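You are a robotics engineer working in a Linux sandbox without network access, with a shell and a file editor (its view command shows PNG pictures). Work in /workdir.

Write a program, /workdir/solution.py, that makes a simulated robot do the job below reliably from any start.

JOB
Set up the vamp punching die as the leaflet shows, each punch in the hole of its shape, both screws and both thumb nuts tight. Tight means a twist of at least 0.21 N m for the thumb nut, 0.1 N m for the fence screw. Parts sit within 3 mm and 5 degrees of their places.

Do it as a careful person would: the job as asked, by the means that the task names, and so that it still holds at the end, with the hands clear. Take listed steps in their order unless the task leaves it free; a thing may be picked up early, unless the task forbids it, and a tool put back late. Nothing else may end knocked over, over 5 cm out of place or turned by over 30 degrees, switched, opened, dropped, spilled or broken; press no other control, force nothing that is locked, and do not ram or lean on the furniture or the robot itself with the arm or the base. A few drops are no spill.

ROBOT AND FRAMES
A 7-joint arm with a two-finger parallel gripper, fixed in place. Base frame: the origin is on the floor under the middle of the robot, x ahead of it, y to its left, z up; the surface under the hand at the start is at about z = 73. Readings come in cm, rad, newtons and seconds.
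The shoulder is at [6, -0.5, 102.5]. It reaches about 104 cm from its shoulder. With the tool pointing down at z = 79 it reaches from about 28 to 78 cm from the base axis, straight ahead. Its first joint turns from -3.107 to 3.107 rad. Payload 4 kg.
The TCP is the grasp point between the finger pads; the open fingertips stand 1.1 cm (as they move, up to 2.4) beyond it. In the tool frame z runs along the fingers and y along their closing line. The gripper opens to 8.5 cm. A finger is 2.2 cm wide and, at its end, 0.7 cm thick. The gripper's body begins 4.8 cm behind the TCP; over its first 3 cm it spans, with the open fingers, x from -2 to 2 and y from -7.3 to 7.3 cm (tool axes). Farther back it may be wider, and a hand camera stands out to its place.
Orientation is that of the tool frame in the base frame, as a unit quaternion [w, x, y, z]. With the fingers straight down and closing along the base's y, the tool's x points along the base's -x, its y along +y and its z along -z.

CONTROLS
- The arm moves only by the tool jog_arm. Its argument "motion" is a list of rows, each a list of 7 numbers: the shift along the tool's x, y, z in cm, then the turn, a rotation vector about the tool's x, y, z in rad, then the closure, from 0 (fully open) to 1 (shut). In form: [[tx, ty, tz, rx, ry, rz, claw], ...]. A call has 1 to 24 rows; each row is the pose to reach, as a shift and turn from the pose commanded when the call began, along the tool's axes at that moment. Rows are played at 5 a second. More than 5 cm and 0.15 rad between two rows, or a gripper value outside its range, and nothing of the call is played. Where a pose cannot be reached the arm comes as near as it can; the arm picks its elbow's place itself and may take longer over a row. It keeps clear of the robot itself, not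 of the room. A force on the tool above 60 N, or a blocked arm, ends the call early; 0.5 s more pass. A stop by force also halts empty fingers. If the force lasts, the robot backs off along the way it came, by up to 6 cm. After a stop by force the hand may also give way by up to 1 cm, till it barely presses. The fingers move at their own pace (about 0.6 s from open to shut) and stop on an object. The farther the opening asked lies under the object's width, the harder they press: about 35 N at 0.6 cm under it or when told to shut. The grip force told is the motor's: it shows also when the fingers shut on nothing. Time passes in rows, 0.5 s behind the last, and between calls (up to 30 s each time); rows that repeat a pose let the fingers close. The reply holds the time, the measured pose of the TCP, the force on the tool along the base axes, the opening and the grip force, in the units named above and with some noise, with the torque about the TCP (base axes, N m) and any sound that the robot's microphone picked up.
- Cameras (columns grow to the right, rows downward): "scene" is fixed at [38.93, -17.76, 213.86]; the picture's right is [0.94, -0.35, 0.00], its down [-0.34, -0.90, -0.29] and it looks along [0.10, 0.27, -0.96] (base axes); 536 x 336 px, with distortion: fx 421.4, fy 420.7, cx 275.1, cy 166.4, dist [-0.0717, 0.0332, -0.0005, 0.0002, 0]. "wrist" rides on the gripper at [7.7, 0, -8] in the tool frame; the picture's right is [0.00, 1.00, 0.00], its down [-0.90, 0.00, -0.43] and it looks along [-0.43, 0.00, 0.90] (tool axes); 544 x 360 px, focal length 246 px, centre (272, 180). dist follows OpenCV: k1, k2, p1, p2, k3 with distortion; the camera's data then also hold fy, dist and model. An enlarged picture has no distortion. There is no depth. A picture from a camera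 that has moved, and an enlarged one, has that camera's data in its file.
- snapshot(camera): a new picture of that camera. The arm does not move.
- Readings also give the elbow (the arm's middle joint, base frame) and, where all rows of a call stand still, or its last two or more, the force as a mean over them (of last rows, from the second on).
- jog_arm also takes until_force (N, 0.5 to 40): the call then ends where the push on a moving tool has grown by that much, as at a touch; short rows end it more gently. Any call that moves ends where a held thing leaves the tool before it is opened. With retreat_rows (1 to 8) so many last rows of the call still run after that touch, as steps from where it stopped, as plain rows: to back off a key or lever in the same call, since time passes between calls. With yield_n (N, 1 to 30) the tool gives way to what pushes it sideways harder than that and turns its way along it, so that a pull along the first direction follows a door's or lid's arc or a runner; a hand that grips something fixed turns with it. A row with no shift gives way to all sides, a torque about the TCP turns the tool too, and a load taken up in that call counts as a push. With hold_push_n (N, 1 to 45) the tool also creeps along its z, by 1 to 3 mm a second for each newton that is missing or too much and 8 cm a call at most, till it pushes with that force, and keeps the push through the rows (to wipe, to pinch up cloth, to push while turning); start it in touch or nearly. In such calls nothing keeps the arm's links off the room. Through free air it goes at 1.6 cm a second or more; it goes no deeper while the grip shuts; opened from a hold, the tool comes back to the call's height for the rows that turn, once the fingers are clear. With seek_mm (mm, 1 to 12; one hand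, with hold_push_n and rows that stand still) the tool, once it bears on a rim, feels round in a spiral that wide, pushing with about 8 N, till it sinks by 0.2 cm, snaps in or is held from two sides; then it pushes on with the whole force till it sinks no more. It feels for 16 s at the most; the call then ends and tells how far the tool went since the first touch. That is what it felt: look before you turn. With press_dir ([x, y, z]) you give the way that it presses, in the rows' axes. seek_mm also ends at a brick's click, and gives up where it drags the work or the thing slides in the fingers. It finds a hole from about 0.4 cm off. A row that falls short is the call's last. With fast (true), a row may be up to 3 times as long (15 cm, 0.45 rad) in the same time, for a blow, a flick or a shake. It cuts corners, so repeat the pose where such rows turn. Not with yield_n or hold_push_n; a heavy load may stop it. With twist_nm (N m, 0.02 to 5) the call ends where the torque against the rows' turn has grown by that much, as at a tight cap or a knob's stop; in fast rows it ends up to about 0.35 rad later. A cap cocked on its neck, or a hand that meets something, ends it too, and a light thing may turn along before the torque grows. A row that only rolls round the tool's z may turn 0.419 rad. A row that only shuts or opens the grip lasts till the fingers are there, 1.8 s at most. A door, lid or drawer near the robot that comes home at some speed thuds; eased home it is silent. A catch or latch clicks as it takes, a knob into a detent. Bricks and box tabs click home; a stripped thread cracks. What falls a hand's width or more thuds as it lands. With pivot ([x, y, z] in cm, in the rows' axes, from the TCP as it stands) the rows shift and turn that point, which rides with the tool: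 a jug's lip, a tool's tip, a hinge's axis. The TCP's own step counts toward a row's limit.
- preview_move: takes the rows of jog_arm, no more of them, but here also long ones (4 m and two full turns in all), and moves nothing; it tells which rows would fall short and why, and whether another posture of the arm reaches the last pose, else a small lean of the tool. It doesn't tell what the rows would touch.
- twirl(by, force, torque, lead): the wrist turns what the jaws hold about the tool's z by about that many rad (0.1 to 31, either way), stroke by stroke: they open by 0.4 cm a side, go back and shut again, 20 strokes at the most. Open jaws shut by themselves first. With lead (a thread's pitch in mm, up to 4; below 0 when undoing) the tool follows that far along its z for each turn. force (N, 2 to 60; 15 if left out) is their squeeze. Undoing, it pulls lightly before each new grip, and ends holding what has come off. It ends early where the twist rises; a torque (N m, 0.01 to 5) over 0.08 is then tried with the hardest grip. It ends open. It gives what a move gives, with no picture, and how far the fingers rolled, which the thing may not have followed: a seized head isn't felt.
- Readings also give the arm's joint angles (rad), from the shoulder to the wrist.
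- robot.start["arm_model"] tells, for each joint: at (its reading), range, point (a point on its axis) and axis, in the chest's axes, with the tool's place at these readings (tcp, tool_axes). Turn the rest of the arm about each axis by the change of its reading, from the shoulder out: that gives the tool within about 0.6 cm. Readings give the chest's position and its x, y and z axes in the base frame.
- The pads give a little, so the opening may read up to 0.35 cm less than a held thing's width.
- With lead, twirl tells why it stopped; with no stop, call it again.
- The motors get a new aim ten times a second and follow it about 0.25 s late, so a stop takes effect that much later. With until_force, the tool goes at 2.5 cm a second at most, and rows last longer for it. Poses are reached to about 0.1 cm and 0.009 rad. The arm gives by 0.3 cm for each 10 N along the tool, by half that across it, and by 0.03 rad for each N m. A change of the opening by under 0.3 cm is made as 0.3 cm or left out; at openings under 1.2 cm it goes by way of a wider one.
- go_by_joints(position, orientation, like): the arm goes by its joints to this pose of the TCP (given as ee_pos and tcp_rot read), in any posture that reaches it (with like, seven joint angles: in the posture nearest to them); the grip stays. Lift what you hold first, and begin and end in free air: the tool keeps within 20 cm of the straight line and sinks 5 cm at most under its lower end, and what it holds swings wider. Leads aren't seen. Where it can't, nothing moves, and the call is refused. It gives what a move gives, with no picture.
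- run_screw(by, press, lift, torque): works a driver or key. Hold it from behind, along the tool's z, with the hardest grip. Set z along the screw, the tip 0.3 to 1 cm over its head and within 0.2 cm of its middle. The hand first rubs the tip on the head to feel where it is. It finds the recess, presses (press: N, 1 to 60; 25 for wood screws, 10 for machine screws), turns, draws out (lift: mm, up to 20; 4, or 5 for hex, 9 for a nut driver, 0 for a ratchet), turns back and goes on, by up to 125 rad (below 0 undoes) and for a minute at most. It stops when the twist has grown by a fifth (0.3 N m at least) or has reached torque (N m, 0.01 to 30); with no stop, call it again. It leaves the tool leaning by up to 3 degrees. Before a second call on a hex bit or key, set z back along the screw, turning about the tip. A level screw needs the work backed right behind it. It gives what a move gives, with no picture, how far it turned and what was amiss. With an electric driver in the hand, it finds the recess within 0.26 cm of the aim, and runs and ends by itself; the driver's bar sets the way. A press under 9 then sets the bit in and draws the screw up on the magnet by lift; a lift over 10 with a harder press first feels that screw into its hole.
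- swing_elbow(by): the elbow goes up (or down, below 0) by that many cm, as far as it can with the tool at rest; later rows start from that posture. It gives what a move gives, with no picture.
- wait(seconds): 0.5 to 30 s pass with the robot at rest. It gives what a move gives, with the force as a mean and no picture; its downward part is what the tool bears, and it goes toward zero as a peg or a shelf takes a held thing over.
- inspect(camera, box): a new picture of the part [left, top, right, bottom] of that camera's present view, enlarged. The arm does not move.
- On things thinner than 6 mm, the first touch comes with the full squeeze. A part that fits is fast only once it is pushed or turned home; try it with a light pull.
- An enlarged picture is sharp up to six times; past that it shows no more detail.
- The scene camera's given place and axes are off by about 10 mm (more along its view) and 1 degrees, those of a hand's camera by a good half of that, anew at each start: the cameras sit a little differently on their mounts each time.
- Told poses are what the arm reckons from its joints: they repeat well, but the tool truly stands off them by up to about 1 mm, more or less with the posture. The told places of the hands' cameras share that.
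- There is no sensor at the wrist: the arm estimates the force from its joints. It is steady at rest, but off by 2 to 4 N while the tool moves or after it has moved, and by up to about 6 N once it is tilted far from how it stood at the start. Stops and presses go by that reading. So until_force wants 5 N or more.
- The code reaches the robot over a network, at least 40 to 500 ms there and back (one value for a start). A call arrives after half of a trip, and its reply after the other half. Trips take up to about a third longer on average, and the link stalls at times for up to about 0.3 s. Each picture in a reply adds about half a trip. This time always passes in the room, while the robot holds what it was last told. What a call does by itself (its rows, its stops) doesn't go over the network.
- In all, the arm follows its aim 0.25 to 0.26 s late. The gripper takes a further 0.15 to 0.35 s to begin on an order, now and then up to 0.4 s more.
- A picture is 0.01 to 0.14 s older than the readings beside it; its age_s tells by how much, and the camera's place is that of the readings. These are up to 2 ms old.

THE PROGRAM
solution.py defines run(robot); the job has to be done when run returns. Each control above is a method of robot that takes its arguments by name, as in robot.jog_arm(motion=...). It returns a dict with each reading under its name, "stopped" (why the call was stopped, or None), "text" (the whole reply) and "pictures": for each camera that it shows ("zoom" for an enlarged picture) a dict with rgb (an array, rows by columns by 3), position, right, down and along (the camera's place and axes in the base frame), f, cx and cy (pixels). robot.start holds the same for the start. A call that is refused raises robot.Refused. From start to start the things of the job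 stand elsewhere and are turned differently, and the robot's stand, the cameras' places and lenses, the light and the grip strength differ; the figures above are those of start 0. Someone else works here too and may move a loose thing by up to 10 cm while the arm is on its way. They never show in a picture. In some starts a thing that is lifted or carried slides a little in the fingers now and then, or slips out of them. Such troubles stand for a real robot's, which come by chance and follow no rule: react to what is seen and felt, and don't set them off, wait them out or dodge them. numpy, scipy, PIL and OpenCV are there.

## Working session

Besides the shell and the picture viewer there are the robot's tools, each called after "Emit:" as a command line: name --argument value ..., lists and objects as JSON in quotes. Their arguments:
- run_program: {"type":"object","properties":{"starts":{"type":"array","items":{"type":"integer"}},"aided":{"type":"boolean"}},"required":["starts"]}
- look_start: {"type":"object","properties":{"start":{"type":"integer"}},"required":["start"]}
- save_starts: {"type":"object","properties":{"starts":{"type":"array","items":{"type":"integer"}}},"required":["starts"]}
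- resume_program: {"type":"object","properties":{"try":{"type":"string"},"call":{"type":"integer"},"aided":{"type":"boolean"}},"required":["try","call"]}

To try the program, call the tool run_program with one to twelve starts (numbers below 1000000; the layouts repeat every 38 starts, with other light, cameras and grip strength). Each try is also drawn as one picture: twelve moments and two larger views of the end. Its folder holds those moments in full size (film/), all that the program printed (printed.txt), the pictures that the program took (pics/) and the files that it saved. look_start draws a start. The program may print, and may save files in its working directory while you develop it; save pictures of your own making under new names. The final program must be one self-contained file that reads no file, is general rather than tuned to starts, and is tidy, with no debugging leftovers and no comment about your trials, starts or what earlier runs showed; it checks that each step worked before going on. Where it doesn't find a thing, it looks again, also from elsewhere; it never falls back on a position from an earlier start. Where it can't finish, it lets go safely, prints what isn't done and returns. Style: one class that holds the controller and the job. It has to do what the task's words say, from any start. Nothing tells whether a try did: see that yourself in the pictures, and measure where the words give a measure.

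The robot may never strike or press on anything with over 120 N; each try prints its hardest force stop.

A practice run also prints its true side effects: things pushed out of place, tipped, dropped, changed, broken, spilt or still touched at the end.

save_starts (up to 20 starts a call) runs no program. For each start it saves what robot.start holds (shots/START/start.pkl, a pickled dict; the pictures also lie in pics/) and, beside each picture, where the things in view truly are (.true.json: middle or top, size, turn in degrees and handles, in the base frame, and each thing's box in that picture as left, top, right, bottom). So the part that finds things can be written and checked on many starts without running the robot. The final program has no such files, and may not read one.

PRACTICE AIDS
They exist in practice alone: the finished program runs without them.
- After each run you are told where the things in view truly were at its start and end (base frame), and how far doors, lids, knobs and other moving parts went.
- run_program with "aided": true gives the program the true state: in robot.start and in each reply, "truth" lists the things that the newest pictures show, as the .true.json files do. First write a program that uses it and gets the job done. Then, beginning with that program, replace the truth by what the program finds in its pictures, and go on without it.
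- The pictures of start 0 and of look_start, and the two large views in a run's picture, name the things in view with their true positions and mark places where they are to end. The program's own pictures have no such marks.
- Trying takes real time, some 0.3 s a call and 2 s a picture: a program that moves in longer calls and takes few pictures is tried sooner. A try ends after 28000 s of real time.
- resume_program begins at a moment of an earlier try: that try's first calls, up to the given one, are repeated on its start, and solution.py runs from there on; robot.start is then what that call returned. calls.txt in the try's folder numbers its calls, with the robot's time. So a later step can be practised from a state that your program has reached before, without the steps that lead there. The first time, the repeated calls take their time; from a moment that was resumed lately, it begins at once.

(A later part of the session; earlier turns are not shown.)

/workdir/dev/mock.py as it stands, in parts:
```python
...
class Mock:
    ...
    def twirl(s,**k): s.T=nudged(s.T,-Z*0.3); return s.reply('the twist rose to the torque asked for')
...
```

Emit:
run_program --starts '[0,2,3,4,7,9,10,11,13,14,16,19]'

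```text
start 0: the program ran to its end; ended at 2188 s after 777 calls; force stops 0; side effects: none; picture: runs/022_start0/film.png
truly, at the start (base frame, cm): nylon pad middle [42.2, 53.8, 74.4], turned 147.0 degrees; brass fence middle [56.4, 12.9, 74.4], turned 123.0 degrees; guide plate middle [38.2, 46.0, 74.4], turned -45.0 degrees; strike plate middle [31.8, 39.6, 75.1], turned -45.0 degrees; round punch middle [83.1, 16.5, 75.7], turned -89.0 degrees; round punch middle [79.1, 24.0, 75.7], turned -36.0 degrees; diamond punch middle [87.0, 1.0, 75.7], turned 150.0 degrees; diamond punch middle [51.2, 7.1, 75.7], turned -129.0 degrees; slot punch middle [41.5, 22.4, 74.5], turned -148.0 degrees; slot punch middle [87.6, 6.3, 74.5], turned -98.0 degrees; large punch middle [63.2, -0.6, 75.7], turned 4.0 degrees; rubber spring middle [70.3, 29.4, 75.1], turned 19.0 degrees; bronze bush middle [47.4, 2.4, 73.9], turned 140.0 degrees; rubber spring middle [68.3, 11.7, 75.1], turned 59.0 degrees; bronze bush middle [68.7, 0.7, 74.6], turned -70.0 degrees; thumb nut middle [67.8, 34.5, 74.7], turned 22.0 degrees
truly, at the end (base frame, cm): nylon pad middle [57.3, 29.6, 76.0], turned 135.0 degrees; brass fence middle [53.6, 25.9, 76.0], turned 135.0 degrees; guide plate middle [57.3, 29.7, 78.4], turned -45.0 degrees; strike plate middle [57.2, 29.7, 81.5], turned 134.0 degrees; thumb nut middle [51.3, 35.6, 81.9], turned 2.0 degrees; fence screw middle [56.7, 22.8, 75.8], turned 103.0 degrees; thumb nut middle [63.2, 23.6, 81.9], turned -13.0 degrees; fence screw middle [50.4, 29.2, 75.8], turned -156.0 degrees; die base middle [56.2, 28.6, 78.2], turned -45.0 degrees; die job board middle [53.4, 25.8, 74.0], turned -45.0 degrees; cross screwdriver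 middle [26.5, 32.9, 75.4], turned -45.0 degrees; die leaflet middle [79.4, 49.9, 86.3], turned -50.0 degrees
GIVEUP screw stopped in row 3: the held thing left the tool; the commanded pose is now the measured one
The die is set up; both screws and both thumb nuts are tight.

start 2: the program ran to its end; ended at 2115 s after 829 calls; force stops 0; side effects: none; picture: runs/022_start2/film.png
truly, at the start (base frame, cm): nylon pad middle [39.6, 50.2, 74.4], turned -45.0 degrees; brass fence middle [45.2, 9.7, 74.4], turned -146.0 degrees; guide plate middle [31.1, 46.0, 74.4], turned -45.0 degrees; strike plate middle [24.7, 39.6, 75.1], turned -45.0 degrees; round punch middle [37.0, 8.0, 74.4], turned -109.0 degrees; round punch middle [63.2, 25.6, 75.7], turned -72.0 degrees; diamond punch middle [66.1, 0.9, 75.7], turned 129.0 degrees; diamond punch middle [77.6, 17.6, 75.7], turned -98.0 degrees; slot punch middle [66.6, 29.8, 75.7], turned -103.0 degrees; slot punch middle [78.3, 5.9, 74.5], turned -43.0 degrees; large punch middle [56.4, -1.4, 75.7], turned -52.0 degrees; rubber spring middle [55.3, 16.3, 75.1], turned 92.0 degrees; bronze bush middle [65.7, 5.9, 74.6], turned 128.0 degrees; rubber spring middle [59.8, 29.9, 75.1], turned -99.0 degrees; bronze bush middle [71.7, -6.8, 74.6], turned -139.0 degrees; thumb nut middle [71.0, 24.3, 74.7], turned 151.0 degrees
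truly, at the end (base frame, cm): brass fence middle [46.5, 26.0, 76.0], turned 135.0 degrees; guide plate middle [50.3, 29.7, 78.4], turned -45.0 degrees; strike plate middle [50.2, 29.7, 81.5], turned 135.0 degrees; thumb nut middle [44.3, 35.6, 81.9], turned 136.0 degrees; fence screw middle [49.7, 22.8, 75.9], turned -30.0 degrees; thumb nut middle [56.1, 23.7, 81.9], turned 21.0 degrees; fence screw middle [43.4, 29.2, 76.4], turned 157.0 degrees; die base middle [49.2, 28.6, 78.2], turned -45.0 degrees; die job board middle [46.3, 25.8, 74.0], turned -45.0 degrees; cross screwdriver middle [19.5, 32.9, 75.4], turned -45.0 degrees; die leaflet middle [71.6, 48.7, 86.3], turned -50.0 degrees
GIVEUP screw the screw does not get into its place
GIVEUP screw the screw does not get into its place
The die is set up; both screws and both thumb nuts are tight.

start 3: the program ran to its end; ended at 2215 s after 878 calls; force stops 0; side effects: none; picture: runs/022_start3/film.png
truly, at the start (base frame, cm): nylon pad middle [39.6, 64.3, 74.4], turned -45.0 degrees; brass fence middle [42.1, 35.7, 74.4], turned -45.0 degrees; guide plate middle [31.1, 60.1, 74.4], turned -45.0 degrees; strike plate middle [24.8, 53.7, 75.1], turned -45.0 degrees; round punch middle [57.5, 20.4, 75.7], turned -135.0 degrees; round punch middle [48.9, 53.0, 75.7], turned 144.0 degrees; diamond punch middle [79.0, 18.6, 75.7], turned 119.0 degrees; diamond punch middle [56.4, 6.2, 75.7], turned -128.0 degrees; slot punch middle [60.6, 42.6, 74.5], turned 25.0 degrees; slot punch middle [67.3, 19.1, 74.5], turned 11.0 degrees; large punch middle [33.2, 24.1, 74.8], turned -175.0 degrees; rubber spring middle [70.2, 36.8, 75.1], turned 78.0 degrees; bronze bush middle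 [52.5, 10.1, 74.6], turned -117.0 degrees; rubber spring middle [57.4, 25.7, 75.1], turned -148.0 degrees; bronze bush middle [72.6, 6.4, 74.6], turned -124.0 degrees; thumb nut middle [64.5, 44.4, 74.7], turned -145.0 degrees
truly, at the end (base frame, cm): nylon pad middle [44.5, 49.1, 76.0], turned -36.0 degrees; brass fence middle [41.4, 45.0, 76.0], turned -36.0 degrees; guide plate middle [44.5, 49.1, 78.4], turned -36.0 degrees; strike plate middle [43.6, 47.7, 81.5], turned 156.0 degrees; round punch middle [49.0, 47.6, 78.5], turned -143.0 degrees; round punch middle [41.5, 52.9, 78.5], turned -137.0 degrees; diamond punch middle [44.1, 51.0, 78.5], turned -171.0 degrees; diamond punch middle [46.5, 49.3, 78.5], turned -171.0 degrees; bronze bush middle [37.6, 54.1, 79.6], turned -93.0 degrees; bronze bush middle [51.3, 44.3, 79.6], turned -69.0 degrees; thumb nut middle [64.5, 44.4, 74.7], turned -145.0 degrees; fence screw middle [45.1, 42.3, 75.8], turned 108.0 degrees; thumb nut middle [47.9, 18.9, 74.7], turned 128.0 degrees; fence screw middle [37.8, 47.5, 75.8], turned 20.0 degrees; die base middle [43.6, 47.9, 78.2], turned -35.0 degrees; die job board middle [46.3, 39.9, 74.0], turned -45.0 degrees
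GIVEUP strike plate the strike plate cannot be gripped
Stopped, as the strike plate cannot be gripped. Not done: fitting a strike plate, fitting a thumb nut, fitting a thumb nut

start 4: the program ran to its end; ended at 2414 s after 1206 calls; force stops 0; side effects: vd round0 on the floor; vd spring1 on the floor; picture: runs/022_start4/film.png
truly, at the start (base frame, cm): nylon pad middle [46.7, 43.1, 74.4], turned -45.0 degrees; brass fence middle [48.1, 14.6, 74.4], turned -78.0 degrees; guide plate middle [38.2, 38.9, 74.4], turned -45.0 degrees; strike plate middle [31.8, 32.5, 75.1], turned -45.0 degrees; round punch middle [49.5, 3.1, 75.7], turned -141.0 degrees; round punch middle [78.4, 17.3, 75.7], turned -22.0 degrees; diamond punch middle [69.6, -15.8, 75.7], turned -2.0 degrees; diamond punch middle [55.2, -8.9, 75.7], turned 45.0 degrees; slot punch middle [60.0, 29.3, 74.5], turned 32.0 degrees; slot punch middle [86.4, -1.2, 74.5], turned -162.0 degrees; large punch middle [39.3, 7.1, 75.7], turned 135.0 degrees; rubber spring middle [56.3, 3.7, 75.1], turned 41.0 degrees; bronze bush middle [52.8, -0.4, 74.6], turned 148.0 degrees; rubber spring middle [53.1, 7.0, 75.1], turned 29.0 degrees; bronze bush middle [75.7, -13.9, 74.6], turned -4.0 degrees; thumb nut middle [71.5, 18.0, 74.7], turned 135.0 degrees
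truly, at the end (base frame, cm): nylon pad middle [50.1, 9.9, 76.6], turned 91.0 degrees; brass fence middle [47.7, 17.9, 76.3], turned -130.0 degrees; guide plate middle [38.2, 38.9, 74.4], turned -45.0 degrees; strike plate middle [31.8, 32.5, 75.1], turned -45.0 degrees; slot punch middle [60.0, 29.3, 74.5], turned 32.0 degrees; slot punch middle [86.4, -1.1, 74.5], turned -162.0 degrees; large punch middle [39.3, 7.1, 75.7], turned 135.0 degrees; rubber spring middle [50.3, -1.8, 75.1], turned -116.0 degrees; bronze bush middle [52.9, -1.6, 74.6], turned 150.0 degrees; bronze bush middle [75.7, -13.9, 74.6], turned -4.0 degrees; thumb nut middle [71.5, 18.0, 74.7], turned 135.0 degrees; fence screw middle [44.8, 14.4, 77.0], turned 167.0 degrees; thumb nut middle [51.3, -8.0, 74.2], turned -56.0 degrees; fence screw middle [50.7, 21.3, 75.8], turned 122.0 degrees; die base middle [48.7, 10.0, 78.9], turned -89.0 degrees; die job board middle [53.4, 18.7, 74.0], turned -45.0 degrees
GIVEUP screw the fingers meet something over the screw
GIVEUP screw the fingers meet something over the screw
stopped early

start 7: the program ran to its end; ended at 2203 s after 824 calls; force stops 0; side effects: none; picture: runs/022_start7/film.png
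truly, at the start (base frame, cm): nylon pad middle [43.1, 46.7, 74.4], turned -45.0 degrees; brass fence middle [46.2, 14.5, 74.4], turned 87.0 degrees; guide plate middle [34.7, 42.4, 74.4], turned -45.0 degrees; strike plate middle [28.3, 36.1, 75.1], turned -45.0 degrees; round punch middle [57.9, -0.4, 75.7], turned -174.0 degrees; round punch middle [53.9, 42.1, 75.7], turned 58.0 degrees; diamond punch middle [67.0, -12.5, 75.7], turned -45.0 degrees; diamond punch middle [62.1, 1.1, 75.7], turned -104.0 degrees; slot punch middle [56.4, 33.9, 74.5], turned 8.0 degrees; slot punch middle [70.8, -11.8, 74.5], turned -120.0 degrees; large punch middle [77.1, 17.2, 75.7], turned -78.0 degrees; rubber spring middle [73.8, 19.6, 75.1], turned 164.0 degrees; bronze bush middle [41.9, 7.3, 74.6], turned 51.0 degrees; rubber spring middle [61.7, 28.2, 75.1], turned -90.0 degrees; bronze bush middle [72.8, 2.7, 74.6], turned -169.0 degrees; thumb nut middle [65.5, 8.6, 74.7], turned -108.0 degrees
truly, at the end (base frame, cm): nylon pad middle [53.7, 26.1, 76.0], turned 135.0 degrees; brass fence middle [50.0, 22.5, 76.0], turned -45.0 degrees; guide plate middle [53.7, 26.2, 78.4], turned -45.0 degrees; strike plate middle [53.7, 26.2, 81.5], turned 136.0 degrees; thumb nut middle [47.7, 32.0, 81.9], turned -163.0 degrees; fence screw middle [46.8, 25.6, 76.4], turned 64.0 degrees; thumb nut middle [59.6, 20.2, 81.9], turned 148.0 degrees; fence screw middle [53.2, 19.3, 76.0], turned -147.0 degrees; die base middle [52.6, 25.1, 78.2], turned -45.0 degrees; die job board middle [49.9, 22.3, 74.0], turned -45.0 degrees; cross screwdriver middle [23.0, 29.3, 75.4], turned -45.0 degrees; die leaflet middle [78.7, 40.4, 86.3], turned -46.0 degrees
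GIVEUP screw the screw does not get into its place
GIVEUP screw the screw does not get into its place
The die is set up; both screws and both thumb nuts are tight.

start 9: the program ran to its end; ended at 2907 s after 1201 calls; force stops 0; side effects: none; picture: runs/022_start9/film.png
truly, at the start (base frame, cm): nylon pad middle [36.1, 53.7, 74.4], turned -45.0 degrees; brass fence middle [50.3, 41.6, 74.4], turned 126.0 degrees; guide plate middle [27.6, 49.5, 74.4], turned -45.0 degrees; strike plate middle [21.2, 43.1, 75.1], turned -45.0 degrees; round punch middle [61.6, 15.8, 75.7], turned -103.0 degrees; round punch middle [42.0, 46.2, 75.7], turned 37.0 degrees; diamond punch middle [78.7, 7.5, 75.7], turned 44.0 degrees; diamond punch middle [79.8, 20.8, 74.8], turned 1.0 degrees; slot punch middle [56.9, 33.4, 74.5], turned 45.0 degrees; slot punch middle [68.5, 6.8, 74.5], turned 10.0 degrees; large punch middle [40.6, 7.3, 75.7], turned 147.0 degrees; rubber spring middle [54.4, 21.0, 75.1], turned -132.0 degrees; bronze bush middle [32.2, 10.5, 73.9], turned 140.0 degrees; rubber spring middle [61.7, 31.5, 75.1], turned -159.0 degrees; bronze bush middle [69.2, -3.1, 74.6], turned -61.0 degrees; thumb nut middle [46.9, 9.4, 74.7], turned -12.0 degrees
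truly, at the end (base frame, cm): nylon pad middle [44.3, 32.8, 76.0], turned 153.0 degrees; brass fence middle [41.9, 28.1, 76.0], turned -27.0 degrees; guide plate middle [44.3, 32.8, 78.4], turned -27.0 degrees; strike plate middle [44.3, 32.8, 81.5], turned 153.0 degrees; thumb nut middle [51.7, 29.0, 81.9], turned -12.0 degrees; fence screw middle [45.9, 26.2, 75.8], turned 17.0 degrees; thumb nut middle [36.7, 36.6, 81.9], turned -134.0 degrees; fence screw middle [37.9, 30.2, 76.4], turned -93.0 degrees; die base middle [43.6, 31.5, 78.2], turned -27.0 degrees; die job board middle [42.8, 29.4, 74.0], turned -45.0 degrees; cross screwdriver middle [15.9, 36.4, 75.4], turned -45.0 degrees; die leaflet middle [69.9, 50.7, 86.3], turned -52.0 degrees
GIVEUP screw the screw does not get into its place
The die is set up; both screws and both thumb nuts are tight.

start 10: the program ran to its end; ended at 2903 s after 948 calls; force stops 0; side effects: none; picture: runs/022_start10/film.png
truly, at the start (base frame, cm): nylon pad middle [39.6, 64.3, 74.4], turned -45.0 degrees; brass fence middle [51.1, 59.2, 74.4], turned -46.0 degrees; guide plate middle [31.1, 60.1, 74.4], turned -45.0 degrees; strike plate middle [24.8, 53.7, 75.1], turned -45.0 degrees; round punch middle [60.1, 14.7, 75.7], turned -99.0 degrees; round punch middle [46.3, 28.8, 75.7], turned 149.0 degrees; diamond punch middle [68.3, 17.9, 75.7], turned 125.0 degrees; diamond punch middle [83.3, 25.7, 75.7], turned 160.0 degrees; slot punch middle [49.2, 55.1, 74.5], turned 3.0 degrees; slot punch middle [75.9, 16.2, 74.5], turned 79.0 degrees; large punch middle [79.1, 30.2, 75.7], turned 128.0 degrees; rubber spring middle [51.4, 29.5, 75.1], turned -117.0 degrees; bronze bush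 middle [59.4, 20.5, 74.6], turned -175.0 degrees; rubber spring middle [32.3, 35.9, 75.1], turned -20.0 degrees; bronze bush middle [66.5, 12.1, 74.6], turned -134.0 degrees; thumb nut middle [63.2, 43.0, 74.7], turned 146.0 degrees
truly, at the end (base frame, cm): nylon pad middle [50.3, 43.8, 76.0], turned 135.0 degrees; brass fence middle [46.6, 40.2, 76.0], turned 135.0 degrees; guide plate middle [50.2, 43.9, 78.4], turned -45.0 degrees; strike plate middle [50.3, 43.8, 81.5], turned 135.0 degrees; thumb nut middle [44.3, 49.8, 81.9], turned 126.0 degrees; fence screw middle [43.4, 43.3, 75.8], turned -164.0 degrees; thumb nut middle [56.2, 37.9, 81.9], turned 76.0 degrees; fence screw middle [49.7, 37.0, 75.9], turned 74.0 degrees; die base middle [49.2, 42.8, 78.2], turned -45.0 degrees; die job board middle [46.3, 39.9, 74.0], turned -45.0 degrees; cross screwdriver middle [19.5, 47.0, 75.4], turned -45.0 degrees; die leaflet middle [72.2, 59.1, 86.3], turned -42.0 degrees
GIVEUP screw the screw does not get into its place
GIVEUP screw the screw does not get into its place
The die is set up; both screws and both thumb nuts are tight.

start 11: the program ran to its end; ended at 2246 s after 766 calls; force stops 0; side effects: none; picture: runs/022_start11/film.png
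truly, at the start (base frame, cm): nylon pad middle [43.1, 60.8, 74.4], turned -45.0 degrees; brass fence middle [45.6, 32.2, 74.4], turned -45.0 degrees; guide plate middle [34.6, 56.6, 74.4], turned -45.0 degrees; strike plate middle [28.3, 50.2, 75.1], turned -45.0 degrees; round punch middle [65.3, 17.3, 75.7], turned 72.0 degrees; round punch middle [64.9, 40.9, 75.7], turned -116.0 degrees; diamond punch middle [81.2, 6.5, 75.7], turned 7.0 degrees; diamond punch middle [58.8, 13.7, 75.7], turned 118.0 degrees; slot punch middle [57.9, 54.1, 75.3], turned 124.0 degrees; slot punch middle [72.1, 4.2, 74.5], turned 73.0 degrees; large punch middle [61.9, 15.3, 75.7], turned 39.0 degrees; rubber spring middle [63.1, 23.3, 75.1], turned -112.0 degrees; bronze bush middle [50.8, 9.9, 74.6], turned -125.0 degrees; rubber spring middle [37.9, 34.5, 75.1], turned 128.0 degrees; bronze bush middle [74.4, 14.4, 74.6], turned -126.0 degrees; thumb nut middle [53.6, 21.5, 74.7], turned 110.0 degrees
truly, at the end (base frame, cm): brass fence middle [50.1, 36.6, 76.0], turned -45.0 degrees; guide plate middle [53.8, 40.3, 78.4], turned -45.0 degrees; strike plate middle [53.8, 40.3, 81.5], turned 135.0 degrees; thumb nut middle [47.8, 46.2, 81.9], turned 113.0 degrees; fence screw middle [46.9, 39.8, 75.8], turned 18.0 degrees; thumb nut middle [59.7, 34.3, 81.9], turned 176.0 degrees; fence screw middle [53.2, 33.4, 75.8], turned 71.0 degrees; die base middle [52.7, 39.2, 78.2], turned -45.0 degrees; die job board middle [49.9, 36.4, 74.0], turned -45.0 degrees; cross screwdriver middle [23.0, 43.5, 75.4], turned -45.0 degrees; die leaflet middle [74.6, 60.5, 86.3], turned -38.0 degrees
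The die is set up; both screws and both thumb nuts are tight.

start 13: the program ran to its end; ended at 2932 s after 1153 calls; force stops 0; side effects: none; picture: runs/022_start13/film.png
truly, at the start (base frame, cm): nylon pad middle [58.5, 12.5, 74.4], turned -90.0 degrees; brass fence middle [56.7, -23.1, 74.4], turned 177.0 degrees; guide plate middle [49.5, 15.5, 74.4], turned -90.0 degrees; strike plate middle [38.7, 15.1, 75.1], turned 96.0 degrees; round punch middle [63.2, -27.3, 75.7], turned 28.0 degrees; diamond punch middle [31.9, -32.6, 75.7], turned -83.0 degrees; slot punch middle [35.6, -20.5, 74.5], turned 15.0 degrees; slot punch middle [56.2, -47.8, 74.5], turned 166.0 degrees; large punch middle [26.6, -22.0, 75.7], turned 2.0 degrees; rubber spring middle [57.9, -5.7, 75.1], turned 96.0 degrees; bronze bush middle [61.8, -44.5, 74.6], turned 134.0 degrees; rubber spring middle [37.8, -7.0, 75.1], turned -113.0 degrees; bronze bush middle [31.8, -40.6, 74.6], turned -150.0 degrees; thumb nut middle [39.1, -30.3, 74.7], turned -96.0 degrees; fence screw middle [34.3, -23.5, 74.3], turned 112.0 degrees; thumb nut middle [31.7, -3.2, 74.7], turned 84.0 degrees
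truly, at the end (base frame, cm): nylon pad middle [51.5, -9.5, 76.0], turned 90.0 degrees; brass fence middle [46.3, -9.4, 76.0], turned 90.0 degrees; guide plate middle [51.5, -9.5, 78.4], turned -90.0 degrees; strike plate middle [51.5, -9.5, 81.5], turned -90.0 degrees; thumb nut middle [51.5, -1.1, 81.9], turned -68.0 degrees; fence screw middle [46.3, -5.0, 75.8], turned -100.0 degrees; thumb nut middle [51.5, -17.9, 81.9], turned 63.0 degrees; fence screw middle [46.3, -14.0, 75.8], turned 164.0 degrees; die base middle [50.0, -9.5, 78.2], turned -90.0 degrees; die job board middle [46.0, -9.5, 74.0], turned -90.0 degrees; cross screwdriver middle [32.0, 14.5, 75.4], turned -90.0 degrees; die leaflet middle [79.0, -7.7, 86.3], turned -93.0 degrees
The die is set up; both screws and both thumb nuts are tight.

start 14: the program ran to its end; ended at 774 s after 365 calls; force stops 0; side effects: none; picture: runs/022_start14/film.png
truly, at the start (base frame, cm): nylon pad middle [44.7, 51.2, 74.4], turned 141.0 degrees; brass fence middle [50.8, 16.9, 74.4], turned -26.0 degrees; guide plate middle [38.2, 46.0, 74.4], turned -45.0 degrees; strike plate middle [31.8, 39.6, 75.1], turned -45.0 degrees; round punch middle [63.5, -5.2, 75.7], turned 42.0 degrees; round punch middle [58.1, 40.7, 75.7], turned -122.0 degrees; diamond punch middle [86.3, 6.2, 75.7], turned -149.0 degrees; diamond punch middle [89.2, 13.4, 75.7], turned 98.0 degrees; slot punch middle [42.9, 21.2, 74.5], turned -96.0 degrees; slot punch middle [75.0, 1.6, 74.5], turned -64.0 degrees; large punch middle [48.7, 5.7, 75.7], turned 74.0 degrees; rubber spring middle [55.1, 45.2, 75.1], turned -148.0 degrees; bronze bush middle [72.4, 8.8, 74.6], turned -62.0 degrees; rubber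 spring middle [71.2, 29.2, 75.1], turned -166.0 degrees; bronze bush middle [69.4, -0.2, 74.6], turned -64.0 degrees; thumb nut middle [59.8, 4.3, 74.7], turned -27.0 degrees
truly, at the end (base frame, cm): nylon pad middle [44.7, 51.2, 74.4], turned 141.0 degrees; brass fence middle [53.5, 26.1, 76.0], turned -45.0 degrees; guide plate middle [38.2, 46.0, 74.4], turned -45.0 degrees; strike plate middle [31.8, 39.6, 75.1], turned -45.0 degrees; round punch middle [58.1, 40.7, 75.7], turned -122.0 degrees; diamond punch middle [86.3, 6.2, 75.7], turned -149.0 degrees; diamond punch middle [89.2, 13.4, 75.7], turned 98.0 degrees; slot punch middle [42.9, 21.2, 74.5], turned -96.0 degrees; slot punch middle [75.0, 1.6, 74.5], turned -64.0 degrees; large punch middle [48.7, 5.7, 75.7], turned 74.0 degrees; rubber spring middle [55.1, 45.2, 75.1], turned -148.0 degrees; bronze bush middle [72.4, 8.8, 74.6], turned -62.0 degrees; rubber spring middle [71.2, 29.2, 75.1], turned -166.0 degrees; bronze bush middle [69.4, -0.2, 74.6], turned -64.0 degrees; thumb nut middle [59.8, 4.3, 74.7], turned -27.0 degrees; fence screw middle [50.4, 29.2, 76.4], turned 83.0 degrees
GIVEUP fence the fence does not get into its place
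Stopped, as the fence does not get into its place. Not done: fitting a fence, fitting a screw, tightening a screw, fitting a pad, fitting a spring, fitting a spring, fitting a guide plate, fitting a diamond punch, fitting a diamond punch, fitting a slot punch, fitting a slot punch, fitting a large punch, fitting a round punch, fitting a round punch, fitting a bush, fitting a bush, fitting a strike plate, fitting a thumb nut, fitting a thumb nut

start 16: the program ran to its end; ended at 2359 s after 943 calls; force stops 0; side effects: none; picture: runs/022_start16/film.png
truly, at the start (base frame, cm): nylon pad middle [58.5, 2.5, 74.4], turned -90.0 degrees; brass fence middle [37.4, -14.5, 74.4], turned 156.0 degrees; guide plate middle [49.5, 5.5, 74.4], turned -90.0 degrees; strike plate middle [40.5, 5.5, 75.1], turned -90.0 degrees; round punch middle [66.3, -52.4, 74.8], turned 122.0 degrees; round punch middle [62.6, -29.6, 75.7], turned 157.0 degrees; diamond punch middle [32.0, -54.6, 75.7], turned -12.0 degrees; diamond punch middle [61.0, -44.1, 75.7], turned 111.0 degrees; slot punch middle [59.3, -28.9, 74.5], turned -10.0 degrees; slot punch middle [39.4, -58.7, 74.5], turned -139.0 degrees; large punch middle [30.9, -51.2, 75.7], turned 56.0 degrees; rubber spring middle [57.5, -34.1, 75.1], turned 159.0 degrees; bronze bush middle [42.6, -44.6, 74.6], turned -146.0 degrees; rubber spring middle [34.8, -32.2, 75.1], turned -86.0 degrees; bronze bush middle [60.5, -56.4, 74.6], turned -92.0 degrees; thumb nut middle [39.4, -32.8, 74.7], turned -25.0 degrees
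truly, at the end (base frame, cm): nylon pad middle [51.5, -19.4, 76.0], turned 90.0 degrees; brass fence middle [46.3, -19.5, 76.0], turned 90.0 degrees; guide plate middle [51.5, -19.5, 78.4], turned -90.0 degrees; strike plate middle [51.5, -19.4, 81.5], turned 90.0 degrees; rubber spring middle [51.4, -11.1, 76.7], turned 68.0 degrees; thumb nut middle [51.5, -11.1, 81.9], turned -17.0 degrees; fence screw middle [46.3, -15.0, 76.3], turned -168.0 degrees; thumb nut middle [51.5, -27.9, 81.9], turned 21.0 degrees; fence screw middle [46.3, -24.0, 75.8], turned -65.0 degrees; die base middle [50.0, -19.5, 78.2], turned -90.0 degrees; die job board middle [46.0, -19.5, 74.0], turned -90.0 degrees; cross screwdriver middle [32.0, 4.5, 75.4], turned -90.0 degrees; die leaflet middle [78.1, -24.7, 86.3], turned -87.0 degrees
GIVEUP screw the screw does not get into its place
The die is set up; both screws and both thumb nuts are tight.

start 19: the program ran to its end; ended at 2028 s after 804 calls; force stops 0; side effects: none; picture: runs/022_start19/film.png
truly, at the start (base frame, cm): nylon pad middle [58.5, 7.5, 74.4], turned -90.0 degrees; brass fence middle [40.3, -26.4, 74.4], turned -67.0 degrees; guide plate middle [49.5, 10.5, 74.4], turned -90.0 degrees; strike plate middle [40.5, 10.5, 75.1], turned -90.0 degrees; round punch middle [31.1, -38.8, 75.7], turned -23.0 degrees; round punch middle [59.3, -25.0, 75.7], turned -80.0 degrees; diamond punch middle [46.3, -57.7, 75.7], turned 129.0 degrees; diamond punch middle [61.7, -39.5, 75.7], turned 162.0 degrees; slot punch middle [63.0, -27.2, 74.5], turned -11.0 degrees; slot punch middle [47.5, -49.8, 74.5], turned -103.0 degrees; large punch middle [43.7, -37.1, 75.7], turned 102.0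 degrees; rubber spring middle [59.6, -10.5, 75.1], turned 179.0 degrees; bronze bush middle [25.5, -21.2, 74.1], turned 111.0 degrees; rubber spring middle [36.9, -13.0, 75.1], turned 41.0 degrees; bronze bush middle [56.1, -49.6, 74.6], turned 67.0 degrees; thumb nut middle [58.8, -18.7, 74.7], turned -159.0 degrees
truly, at the end (base frame, cm): nylon pad middle [51.5, -14.5, 76.0], turned 90.0 degrees; brass fence middle [46.3, -14.6, 76.0], turned -90.0 degrees; guide plate middle [51.5, -14.5, 78.4], turned -90.0 degrees; strike plate middle [51.5, -14.5, 81.5], turned 90.0 degrees; thumb nut middle [51.5, -6.1, 81.9], turned -170.0 degrees; fence screw middle [46.3, -10.0, 76.4], turned 132.0 degrees; thumb nut middle [51.5, -22.9, 81.9], turned -83.0 degrees; fence screw middle [46.3, -19.0, 76.1], turned 123.0 degrees; die base middle [50.0, -14.5, 78.2], turned -90.0 degrees; die job board middle [46.0, -14.5, 74.0], turned -90.0 degrees; cross screwdriver middle [32.0, 9.5, 75.4], turned -90.0 degrees; die leaflet middle [77.4, -13.6, 86.3], turned -89.0 degrees
GIVEUP screw the screw does not get into its place
GIVEUP screw the screw does not get into its place
The die is set up; both screws and both thumb nuts are tight.
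```

```bash
cd /workdir
cat dev/lg.sh dev/cl.sh; for s in 0 2 3 7 9 10 11 13 14 16 19; do echo "== $s"; grep -a "twirl\|TIGHT\|turned\|SEATED screw" runs/022_start$s/log.txt | sed 's/^[ v0-9]*//; s/the twist at the wrist rose to the torque asked for/TORQ/; s/ r[0-9]* c[0-9]*\]/]/' | cut -c1-150 | awk '/twirl/{printf "%s", $0; next} {print " ->", $3,$4,$5,$6,$7,$8}' | head -14; done
```

```text
#!/bin/sh
# usage: lg.sh run_start from to  -> log lines with call numbers in range
sed -E 's/ +(v[0-9]+)/ \1/g; s/; the commanded pose is now the measured one//' runs/$1/log.txt | awk -v a=$2 -v b=$3 '{ if (match($0,/\[[0-9]+ t/)) {n=substr($0,RSTART+1,RLENGTH-3)+0}; if (n>=a && n<=b) print }' | sed -E 's/( v[0-9]+){8,}( v[0-9]+)/ ..\2/; s/ r[0-9]+ c[0-9]+//' | cut -c1-${4:-220}
#!/bin/sh
# usage: cl.sh run_start from to  -> calls
awk -v a=$2 -v b=$3 '$1>=a && $1<=b' runs/$1/calls.log | sed -E 's/tcp_rot[^|]*\| //; s/joint angles.*chest axes[^|]*//; s/; the commanded pose is now the measured one//' | cut -c1-${4:-330}
== 0
 -> SEATED screw [-4.49 -3.70 1.47 t0
 -> SEATED screw [4.50 -3.70 1.44 t0
[141 t328] twirl the grip shut on nothing 3.491 [0.021 0.049 0.156] [ 0.007 -0.003  0.   ] -> turned [-4.51 -3.71 1.39 t0 h0.2]
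[151 t357] twirl the grip shut on nothing 0.017 [ 0.025 -0.013  0.321] [-0.004  0.001  0.   ] -> turned [4.49 -3.70 1.44 t0 h0.2]
[161 t432] twirl None 16.057 [-0.002 -0.043 -0.314] [-0.01   0.001  0.   ] -> turned [-4.50 -3.70 1.14 t0 h0.3]
[174 t454] twirl the grip shut on nothing 0.0 [0.186 0.146 0.346] [-0.009  0.006  0.   ] -> turned [4.49 -3.70 1.42 t0 h0.2]
[184 t470] twirl the grip shut on nothing 0.0 [ 0.035 -0.02   0.229] [0.003 0.001 0.   ][192 t544] twirl None 15.882 [-0.014 -0.019 -0.279] [-0.008  0.006  0.   ] -> turned [4.51 -3.70 1.14 t0 h-0.1]
[206 t568] twirl the jaws are shut, and hold nothing 0.0 [0.01  0.024 0.04 ] [ 0. -0.  0.] -> turned [-4.50 -3.70 1.14 t0 h0.3]
[216 t643] twirl None 15.882 [ 0.022 -0.006 -0.332] [ 0.004 -0.007  0.   ] -> turned [4.50 -3.69 0.93 t0 h0.1]
[230 t727] twirl None 16.057 [ 0.073  0.014 -0.292] [-0.004  0.001  0.   ] -> turned [-4.50 -3.71 0.89 t0 h0.1]
[243 t762] twirl the grip shut on nothing 0.192 [-0.017  0.011  0.25 ] [0.001 0.006 0.   ] -> turned [4.50 -3.70 0.93 t0 h-0.0]
[253 t792] twirl the grip shut on nothing 0.716 [-0.002 -0.05   0.341] [-0.002 -0.006  0.   ] -> turned [-4.50 -3.69 0.92 t0 h0.1]
[263 t836] twirl the grip shut on nothing 3.997 [-0.056  0.02   0.158] [ 0.    -0.005  0.   ][267 t896] twirl TORQ 1.204 [ 0.014 -0.05  -0.29 ] [ 0. -0.  0.] -> TIGHT [4.51 -3.72 0.78 t0 h-0.1]
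[704 t1824] twirl None 15.882 [ 0.032 -0.002 -0.279] [-0.013  0.001  0.   ] -> turned [-8.41 1.49 7.57 t0 h3.3]
== 2
 -> SEATED screw [-4.49 -3.72 1.50 t0
 -> SEATED screw [4.50 -3.71 1.47 t0
[179 t384] twirl the grip shut on nothing 0.0 [-0.037 -0.009  0.186] [-0.011 -0.018  0.   ][187 t466] twirl None 16.232 [ 0.013 -0.007 -0.29 ] [-0.009 -0.008  0.   ] -> turned [4.50 -3.72 1.17 t0 h-0.1]
[200 t488] twirl the grip shut on nothing 0.0 [ 0.025 -0.006  0.01 ] [-0.  0.  0.] -> turned [-4.50 -3.72 1.49 t0 h-0.1]
[210 t503] twirl the grip shut on nothing 0.0 [0.067 0.094 0.582] [-0.015 -0.013  0.   ] -> turned [4.50 -3.71 1.17 t0 h-0.1]
[220 t519] twirl the grip shut on nothing 0.0 [0.017 0.021 0.204] [-0.013 -0.016  0.   ][228 t601] twirl the grip shut on nothing 13.753 [-0.017 -0.075  0.011] [-0.013 -0.007  0.   ][236 t616] twirl the jaws are shut, and hold nothing 0.0 [ 0.006 -0.034  0.06 ] [-0.  0.  0.] -> turned [-4.50 -3.71 1.49 t0 h45.1]
[246 t631] twirl the jaws are shut, and hold nothing 0.0 [ 0.034 -0.014  0.03 ] [-0.  0.  0.] -> turned [4.49 -3.72 0.96 t0 h-0.0]
[256 t659] twirl the grip shut on nothing 0.192 [-0.091 -0.021  0.196] [-0.005 -0.005  0.   ][264 t685] twirl the grip shut on nothing 0.367 [ 0.016 -0.035  0.333] [-0.019 -0.002  0.   ] -> turned [4.50 -3.71 0.99 t0 h-0.1]
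[274 t701] twirl the jaws are shut, and hold nothing 0.0 [ 0.003 -0.034  0.04 ] [-0.  0.  0.] -> turned [-4.55 -3.70 1.39 t0 h45.0]
[284 t731] twirl the grip shut on nothing 0.035 [ 0.047 -0.012  0.241] [-0.007 -0.008  0.   ] -> turned [4.49 -3.71 0.97 t0 h-0.2]
[748 t1721] twirl None 16.057 [-0.028 -0.083 -0.306] [-0.03  -0.019  0.   ][761 t1804] twirl None 15.882 [-0.008 -0.004 -0.264] [-0.014 -0.012  0.   ] -> turned [8.41 1.31 7.65 t0 h-4.6]
[774 t1888] twirl None 16.057 [-0.118 -0.174 -0.31 ] [-0.  0.  0.] -> turned [-8.39 1.48 7.20 t0 h-1.7]
[787 t1972] twirl None 14.835 [ 0.02  -0.037 -0.213] [-0.132 -0.142  0.   ][800 t2023] twirl TORQ 5.515 [-0.036  0.019 -0.127] [-0.01  -0.018 -0.   ] -> TIGHT [-8.41 1.47 7.20 t0 h-2.0]
[811 t2080] twirl TORQ 7.138 [ 0.013 -0.007 -0.11 ] [-0.  0.  0.][821 t2105] twirl TORQ 0.192 [0.013 0.003 0.02 ] [-0.  0. -0.] -> TIGHT [8.38 1.49 7.20 t0 h-0.9]
== 3
 -> SEATED screw [-4.52 -3.72 1.36 t0
 -> SEATED screw [4.52 -3.72 1.38 t0
[166 t479] twirl None 15.882 [-0.035 -0.074 -0.309] [-0.026 -0.004  0.   ] -> turned [-4.50 -3.71 1.15 t0 h-0.0]
[179 t564] twirl None 15.882 [ 0.068  0.03  -0.299] [-0.005 -0.027  0.   ] -> turned [4.52 -3.71 1.10 t0 h-0.0]
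[193 t651] twirl None 15.882 [ 0.02   0.006 -0.292] [-0.008 -0.008  0.   ] -> turned [-4.50 -3.71 0.92 t0 h0.0]
[206 t736] twirl None 15.882 [ 0.009 -0.021 -0.211] [ 0.    -0.021  0.   ] -> turned [4.52 -3.72 0.84 t0 h-0.0]
[220 t819] twirl TORQ 7.278 [-0.045 -0.005 -0.112] [-0.004 -0.009  0.   ] -> TIGHT [-4.51 -3.72 0.77 t0 h-0.0]
[230 t875] twirl TORQ 5.76 [ 0.015  0.008 -0.051] [-0.002 -0.024  0.   ] -> TIGHT [4.50 -3.71 0.76 t0 h0.0]
== 7
 -> SEATED screw [-4.46 -3.69 1.54 t0
 -> SEATED screw [4.51 -3.68 1.55 t0
[161 t388] twirl the grip shut on nothing 0.0 [ 0.017 -0.026  0.178] [ 0.038 -0.024  0.   ] -> turned [-4.47 -3.69 1.55 t0 h0.2]
[171 t406] twirl the grip shut on nothing 0.0 [ 0.006 -0.036  0.156] [0.023 0.003 0.   ] -> turned [4.50 -3.69 1.55 t0 h-0.1]
[181 t423] twirl the grip shut on nothing 0.0 [ 0.014 -0.011  0.183] [ 0.027 -0.01   0.   ] -> turned [-4.42 -3.69 1.60 t0 h0.1]
[191 t505] twirl None 11.519 [ 0.044 -0.087 -0.234] [0.008 0.009 0.   ] -> turned [4.51 -3.69 1.35 t0 h0.1]
[204 t531] twirl the grip shut on nothing 0.0 [-0.015  0.009  0.146] [ 0.063 -0.045  0.   ] -> turned [-4.43 -3.69 1.59 t0 h0.2]
[214 t592] twirl the grip shut on nothing 9.093 [ 0.117 -0.137  0.057] [0.018 0.003 0.   ][223 t611] twirl the grip shut on nothing 0.0 [-0.035 -0.031  0.126] [ 0.058 -0.038  0.   ] -> turned [-4.42 -3.69 1.60 t0 h0.2]
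[233 t629] twirl the jaws are shut, and hold nothing 0.0 [-0.032 -0.005  0.02 ] [-0.  0.  0.] -> turned [4.51 -3.68 1.23 t0 h0.0]
[243 t646] twirl the grip shut on nothing 0.0 [ 0.038 -0.061  0.136] [ 0.065 -0.048  0.   ] -> turned [-4.46 -3.69 1.60 t0 h0.1]
[253 t664] twirl the grip shut on nothing 0.0 [-0.028 -0.022  0.156] [0.02  0.006 0.   ] -> turned [4.49 -3.70 1.16 t0 h-0.0]
[263 t682] twirl the grip shut on nothing 0.0 [ 0.044 -0.088  0.109] [ 0.042 -0.022  0.   ] -> turned [-4.47 -3.68 1.53 t0 h-0.0]
[273 t716] twirl the grip shut on nothing 2.042 [-0.047  0.052  0.189] [-0.007  0.011  0.   ] -> turned [4.50 -3.69 1.15 t0 h-0.0]
[752 t1828] twirl None 16.057 [ 0.062 -0.043 -0.308] [ 0.002 -0.033  0.   ] -> turned [-8.38 1.48 7.67 t0 h2.4]
== 9
 -> SEATED screw [-4.49 -3.70 1.52 t0
 -> SEATED screw [4.49 -3.69 1.49 t0
[646 t1320] twirl the grip shut on nothing 0.0 [0.008 0.016 0.206] [ 0.008 -0.005  0.   ] -> turned [-4.47 -3.68 1.54 t0 h0.1]
[656 t1336] twirl the grip shut on nothing 0.0 [0.228 0.069 0.294] [-0.006  0.015  0.   ] -> turned [4.49 -3.70 1.47 t0 h0.0]
[666 t1354] twirl the grip shut on nothing 0.0 [0.026 0.045 0.181] [ 0.036 -0.     0.   ] -> turned [-4.48 -3.69 1.49 t0 h0.1]
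[676 t1430] twirl None 16.232 [ 0.017 -0.001 -0.339] [-0.005  0.008  0.   ] -> turned [4.49 -3.69 1.22 t0 h0.0]
[689 t1482] twirl the grip shut on nothing 0.733 [-0.023  0.008  0.198] [ 0.016 -0.003  0.   ] -> turned [-4.48 -3.69 1.50 t0 h0.1]
[699 t1559] twirl None 16.232 [-0.009 -0.032 -0.349] [-0.003  0.01   0.   ] -> turned [4.49 -3.69 0.97 t0 h0.0]
[712 t1584] twirl the grip shut on nothing 0.0 [0.06  0.077 0.276] [ 0.024 -0.001  0.   ] -> turned [-4.48 -3.69 1.50 t0 h-0.0]
[722 t1646] twirl TORQ 5.376 [-0.021  0.048 -0.165] [-0.003  0.017  0.   ] -> TIGHT [4.49 -3.68 0.90 t0 h0.0]
[733 t1667] twirl the grip shut on nothing 0.0 [-0.048 -0.014  0.174] [0.022 0.004 0.   ][741 t1681] twirl the grip shut on nothing 0.0 [0.056 0.041 0.03 ] [-0. -0.  0.] -> turned [-4.50 -3.69 1.50 t0 h0.1]
[1130 t2548] twirl None 16.232 [ 0.015 -0.047 -0.401] [-0.021 -0.029  0.   ] -> turned [-8.44 1.47 7.58 t0 h-1.4]
[1143 t2631] twirl None 16.057 [-0.039 -0.046 -0.345] [-0.036 -0.013  0.   ] -> turned [8.35 1.48 7.67 t0 h-2.5]
[1156 t2716] twirl None 16.232 [-0.031 -0.069 -0.347] [-0.048 -0.013  0.   ] -> turned [-8.39 1.46 7.20 t0 h-2.7]
== 10
 -> SEATED screw [-4.39 -3.51 1.61 t16
 -> SEATED screw [4.49 -3.71 1.40 t0
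[230 t601] twirl the grip shut on nothing 4.067 [-0.054  0.027  0.266] [-0.274  0.032  0.   ] -> turned [-4.50 -3.70 1.42 t0 h0.0]
[240 t681] twirl None 15.882 [ 0.032  0.015 -0.318] [-0.008 -0.     0.   ] -> turned [4.50 -3.71 1.14 t0 h-0.0]
[253 t750] twirl the grip shut on nothing 7.575 [ 0.028 -0.004  0.122] [-0.005 -0.001  0.   ] -> turned [-4.51 -3.71 1.32 t0 h0.1]
[263 t829] twirl None 15.882 [ 0.039  0.044 -0.296] [-0.006 -0.006  0.   ] -> turned [4.50 -3.70 0.91 t0 h0.0]
[276 t872] twirl the grip shut on nothing 0.716 [ 0.037 -0.082  0.306] [-0.015 -0.002  0.   ] -> turned [-4.51 -3.72 1.25 t0 h0.0]
[286 t891] twirl the grip shut on nothing 0.0 [0.103 0.099 0.391] [ 0.002 -0.002  0.   ] -> turned [4.49 -3.70 0.90 t0 h-0.0]
[296 t971] twirl None 15.882 [-0.027  0.015 -0.31 ] [-0.017 -0.005  0.   ] -> turned [-4.50 -3.71 1.01 t0 h0.0]
[309 t1011] twirl the grip shut on nothing 0.367 [ 0.033 -0.048  0.323] [-0.009  0.005  0.   ] -> turned [4.50 -3.70 0.91 t0 h-0.0]
[319 t1107] twirl it turns too hard, or the strokes slip, at about 0.16 N m 13.16 [-0.04  -0.031 -0.235] [-0.009 -0.006  0.   ] -> turned [-4.53 -3.72 0.76 t0 h0.1]
[329 t1128] twirl the jaws are shut, and hold nothing 0.0 [0.152 0.05  0.557] [-0.001  0.003  0.   ][337 t1202] twirl None 7.557 [-0.064 -0.037  0.043] [-0.031  0.005  0.   ] -> turned [-4.52 -3.71 0.78 t0 h0.1]
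[347 t1223] twirl the jaws are shut, and hold nothing 0.0 [ 0.03  -0.032 -0.05 ] [-0. -0.  0.] -> turned [4.50 -3.71 0.88 t0 h0.1]
[882 t2514] twirl None 15.708 [-0.035 -0.05  -0.15 ] [0.043 0.076 0.   ] -> turned [-8.43 1.58 7.58 t0 h1.6]
== 11
 -> SEATED screw [-4.50 -3.69 1.46 t0
 -> SEATED screw [4.49 -3.71 1.43 t0
[179 t492] twirl None 15.882 [-0.031  0.03  -0.451] [0.007 0.001 0.   ] -> turned [-4.51 -3.72 1.19 t0 h-0.1]
[192 t574] twirl None 15.882 [-0.009  0.047 -0.353] [-0.011  0.002  0.   ] -> turned [4.49 -3.71 1.15 t0 h-0.0]
[205 t656] twirl None 15.882 [-0.105  0.033 -0.393] [-0.02  -0.003  0.   ] -> turned [-4.51 -3.71 0.91 t0 h-0.2]
[218 t738] twirl None 15.882 [-0.066  0.07  -0.338] [-0.012 -0.001  0.   ] -> turned [4.50 -3.71 0.91 t0 h0.1]
[231 t833] twirl None 15.882 [ 0.003  0.044 -0.17 ] [-0.017  0.002  0.   ] -> turned [-4.51 -3.72 0.84 t0 h0.1]
[244 t900] twirl TORQ 5.777 [-0.044  0.014 -0.166] [-0.011 -0.008  0.   ] -> TIGHT [4.49 -3.70 0.79 t0 h-0.1]
[255 t970] twirl TORQ 4.59 [ 0.015  0.016 -0.046] [-0.019 -0.006  0.   ] -> TIGHT [-4.51 -3.70 0.86 t0 h0.2]
[700 t1882] twirl None 15.708 [-0.022  0.001 -0.39 ] [-0.015  0.004  0.   ] -> turned [-8.44 1.48 7.58 t0 h4.9]
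[712 t1964] twirl None 15.708 [-0.051 -0.025 -0.434] [0.005 0.033 0.   ] -> turned [8.40 1.52 7.55 t0 h1.9]
[724 t2044] twirl None 15.708 [-0.028  0.002 -0.363] [-0.037  0.013  0.   ] -> turned [-8.44 1.49 7.20 t0 h4.4]
[736 t2126] twirl None 15.708 [ 0.035  0.002 -0.431] [0.011 0.016 0.   ] -> turned [8.40 1.50 7.20 t0 h2.5]
[748 t2184] twirl TORQ 6.283 [-0.026  0.071 -0.179] [-0.04   0.021 -0.   ] -> TIGHT [-8.43 1.48 7.20 t0 h0.5]
== 13
 -> SEATED screw [-4.52 -3.69 1.45 t0
 -> SEATED screw [4.50 -3.71 1.37 t0
[254 t642] twirl it turns too hard, or the strokes slip, at about 0.02 N m 11.397 [-0.097  0.032  0.007] [0.007 0.02  0.   ] -> turned [-4.52 -3.71 1.22 t0 h-0.1]
[265 t722] twirl None 16.232 [ 0.043 -0.047 -0.267] [-0.009  0.001  0.   ] -> turned [4.49 -3.70 1.13 t0 h-0.1]
[278 t778] twirl the grip shut on nothing 6.981 [ 0.153 -0.041  0.136] [-0.006  0.024  0.   ] -> turned [-4.52 -3.71 1.10 t0 h-0.2]
[288 t854] twirl None 13.107 [ 0.027 -0.    -0.251] [-0.004  0.009  0.   ] -> turned [4.49 -3.71 0.92 t0 h-0.2]
[301 t939] twirl None 16.406 [ 0.068  0.    -0.328] [-0.008  0.021  0.   ] -> turned [-4.52 -3.71 0.86 t0 h0.1]
[314 t1007] twirl TORQ 8.901 [ 0.014 -0.01  -0.199] [-0.007  0.01   0.   ] -> TIGHT [4.49 -3.70 0.78 t0 h-0.2]
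[328 t1070] twirl TORQ 3.211 [ 0.089  0.006 -0.11 ] [-0.012  0.02   0.   ] -> TIGHT [-4.51 -3.70 0.83 t0 h-0.2]
[1081 t2575] twirl None 16.232 [-0.002 -0.036 -0.268] [-0.02   0.005  0.   ] -> turned [-8.42 1.49 7.63 t0 h2.0]
[1094 t2659] twirl None 16.232 [ 0.016 -0.042 -0.267] [-0.016  0.01   0.   ] -> turned [8.40 1.45 7.53 t0 h0.1]
[1107 t2742] twirl None 16.232 [ 0.044 -0.095 -0.371] [-0.014  0.021  0.   ] -> turned [-8.42 1.48 7.20 t0 h3.5]
[1120 t2825] twirl None 16.232 [-0.027 -0.025 -0.296] [-0.047  0.004  0.   ] -> turned [8.41 1.49 7.20 t0 h-0.4]
[1133 t2875] twirl TORQ 5.236 [-0.032  0.013 -0.073] [-0.021  0.02  -0.   ] -> TIGHT [-8.41 1.48 7.20 t0 h-0.3]
== 14
 -> SEATED screw [-4.65 -3.36 1.86 t0
== 16
 -> SEATED screw [-4.43 -3.72 1.47 t12
 -> SEATED screw [4.49 -3.70 1.43 t0
[230 t473] twirl the grip shut on nothing 0.0 [-0.014 -0.084  0.306] [-0.34   0.089  0.   ] -> turned [-4.42 -3.54 1.48 t16 h91.2]
[241 t504] twirl the grip shut on nothing 0.541 [ 0.089 -0.048  0.238] [-0.003  0.008  0.   ] -> turned [4.50 -3.71 1.37 t0 h-0.0]
[252 t522] twirl the jaws are shut, and hold nothing 0.0 [-0.048 -0.006  0.316] [-0.271  0.137  0.   ] -> turned [-4.54 -3.60 1.46 t12 h89.8]
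[263 t604] twirl None 16.232 [ 0.009 -0.139 -0.217] [-0.012  0.004  0.   ] -> turned [4.49 -3.71 1.11 t0 h-0.0]
[277 t630] twirl the jaws are shut, and hold nothing 0.0 [ 0.002 -0.001  0.31 ] [-0.259  0.131  0.   ] -> turned [-4.42 -3.62 1.51 t13 h90.8]
[288 t708] twirl the grip shut on nothing 8.5 [ 0.021 -0.043  0.107] [-0.012  0.007  0.   ][298 t727] twirl the grip shut on nothing 0.0 [-0.029 -0.056  0.211] [-0.289  0.095  0.   ] -> turned [-4.51 -3.71 1.45 t0 h90.0]
[309 t788] twirl the grip shut on nothing 5.253 [ 0.12  -0.115 -0.07 ] [ 0. -0.  0.] -> turned [4.50 -3.70 0.87 t0 h-0.0]
[319 t851] twirl the grip shut on nothing 5.794 [-0.033  0.056  0.108] [-0.01  0.01  0.  ] -> turned [-4.49 -3.71 1.39 t0 h0.1]
[329 t913] twirl TORQ 7.226 [-0.027 -0.09  -0.068] [-0.005 -0.003  0.   ] -> TIGHT [4.49 -3.69 0.86 t0 h0.1]
[339 t944] twirl the grip shut on nothing 0.192 [ 0.031 -0.038  0.19 ] [-0.009 -0.014  0.   ] -> turned [-4.50 -3.71 1.36 t0 h0.1]
[871 t2004] twirl None 16.232 [-0.033 -0.085 -0.284] [-0.031  0.018  0.   ] -> turned [-8.41 1.48 7.55 t0 h-3.1]
[884 t2086] twirl None 16.057 [-0.039 -0.119 -0.253] [-0.016  0.007  0.   ] -> turned [8.44 1.50 7.50 t0 h-0.1]
== 19
 -> SEATED screw [-4.44 -3.67 1.51 t0
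 -> SEATED screw [4.49 -3.70 1.49 t0
[170 t370] twirl the grip shut on nothing 0.0 [-0.01   0.02   0.218] [ 0.029 -0.059  0.   ][178 t445] twirl None 16.232 [ 0.053 -0.053 -0.419] [-0.004  0.011  0.   ] -> turned [4.50 -3.67 1.26 t0 h0.1]
[191 t469] twirl the jaws are shut, and hold nothing 0.0 [ 0.016  0.01  -0.01 ] [-0.  0.  0.] -> turned [-4.49 -3.69 1.52 t0 h-0.1]
[201 t498] twirl the grip shut on nothing 0.367 [-0.044 -0.007  0.22 ] [0.025 0.003 0.   ][209 t544] twirl the grip shut on nothing 0.279 [-0.052 -0.003  0.199] [ 0.005 -0.011  0.   ] -> turned [-4.48 -3.70 1.53 t0 h-0.1]
[219 t562] twirl the jaws are shut, and hold nothing 0.0 [-0.03   0.021 -0.   ] [-0.  0.  0.] -> turned [4.51 -3.69 1.31 t0 h0.1]
[229 t578] twirl the grip shut on nothing 0.0 [-0.014  0.055  0.193] [ 0.004 -0.02   0.   ] -> turned [-4.49 -3.70 1.51 t0 h-0.2]
[239 t595] twirl the grip shut on nothing 0.0 [-0.025 -0.065  0.148] [ 0.012 -0.006  0.   ] -> turned [4.49 -3.68 1.30 t0 h-0.1]
[249 t626] twirl the grip shut on nothing 1.222 [-0.003  0.001  0.196] [-0.003 -0.014  0.   ][257 t642] twirl the grip shut on nothing 0.0 [ 0.008 -0.071  0.165] [0.016 0.008 0.   ][265 t658] twirl the jaws are shut, and hold nothing 0.0 [0.032 0.008 0.01 ] [-0.  0.  0.] -> turned [-4.49 -3.70 1.47 t0 h-0.1]
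[275 t674] twirl the jaws are shut, and hold nothing 0.0 [-0.027 -0.002  0.01 ] [-0.  0.  0.] -> turned [4.48 -3.70 1.29 t0 h-0.1]
[732 t1660] twirl None 16.232 [-0.019 -0.007 -0.315] [-0.014 -0.041  0.   ] -> turned [-8.39 1.48 7.61 t0 h-0.3]
[745 t1744] twirl None 16.057 [-0.007  0.054 -0.223] [-0.019  0.02   0.   ] -> turned [8.36 1.47 7.67 t0 h2.2]
[758 t1828] twirl None 16.232 [-0.025 -0.017 -0.228] [-0.016 -0.012  0.   ] -> turned [-8.40 1.47 7.20 t0 h-0.7]
[771 t1911] twirl None 16.057 [ 0.006  0.01  -0.262] [-0.029  0.035  0.   ] -> turned [8.37 1.49 7.20 t0 h1.3]
```

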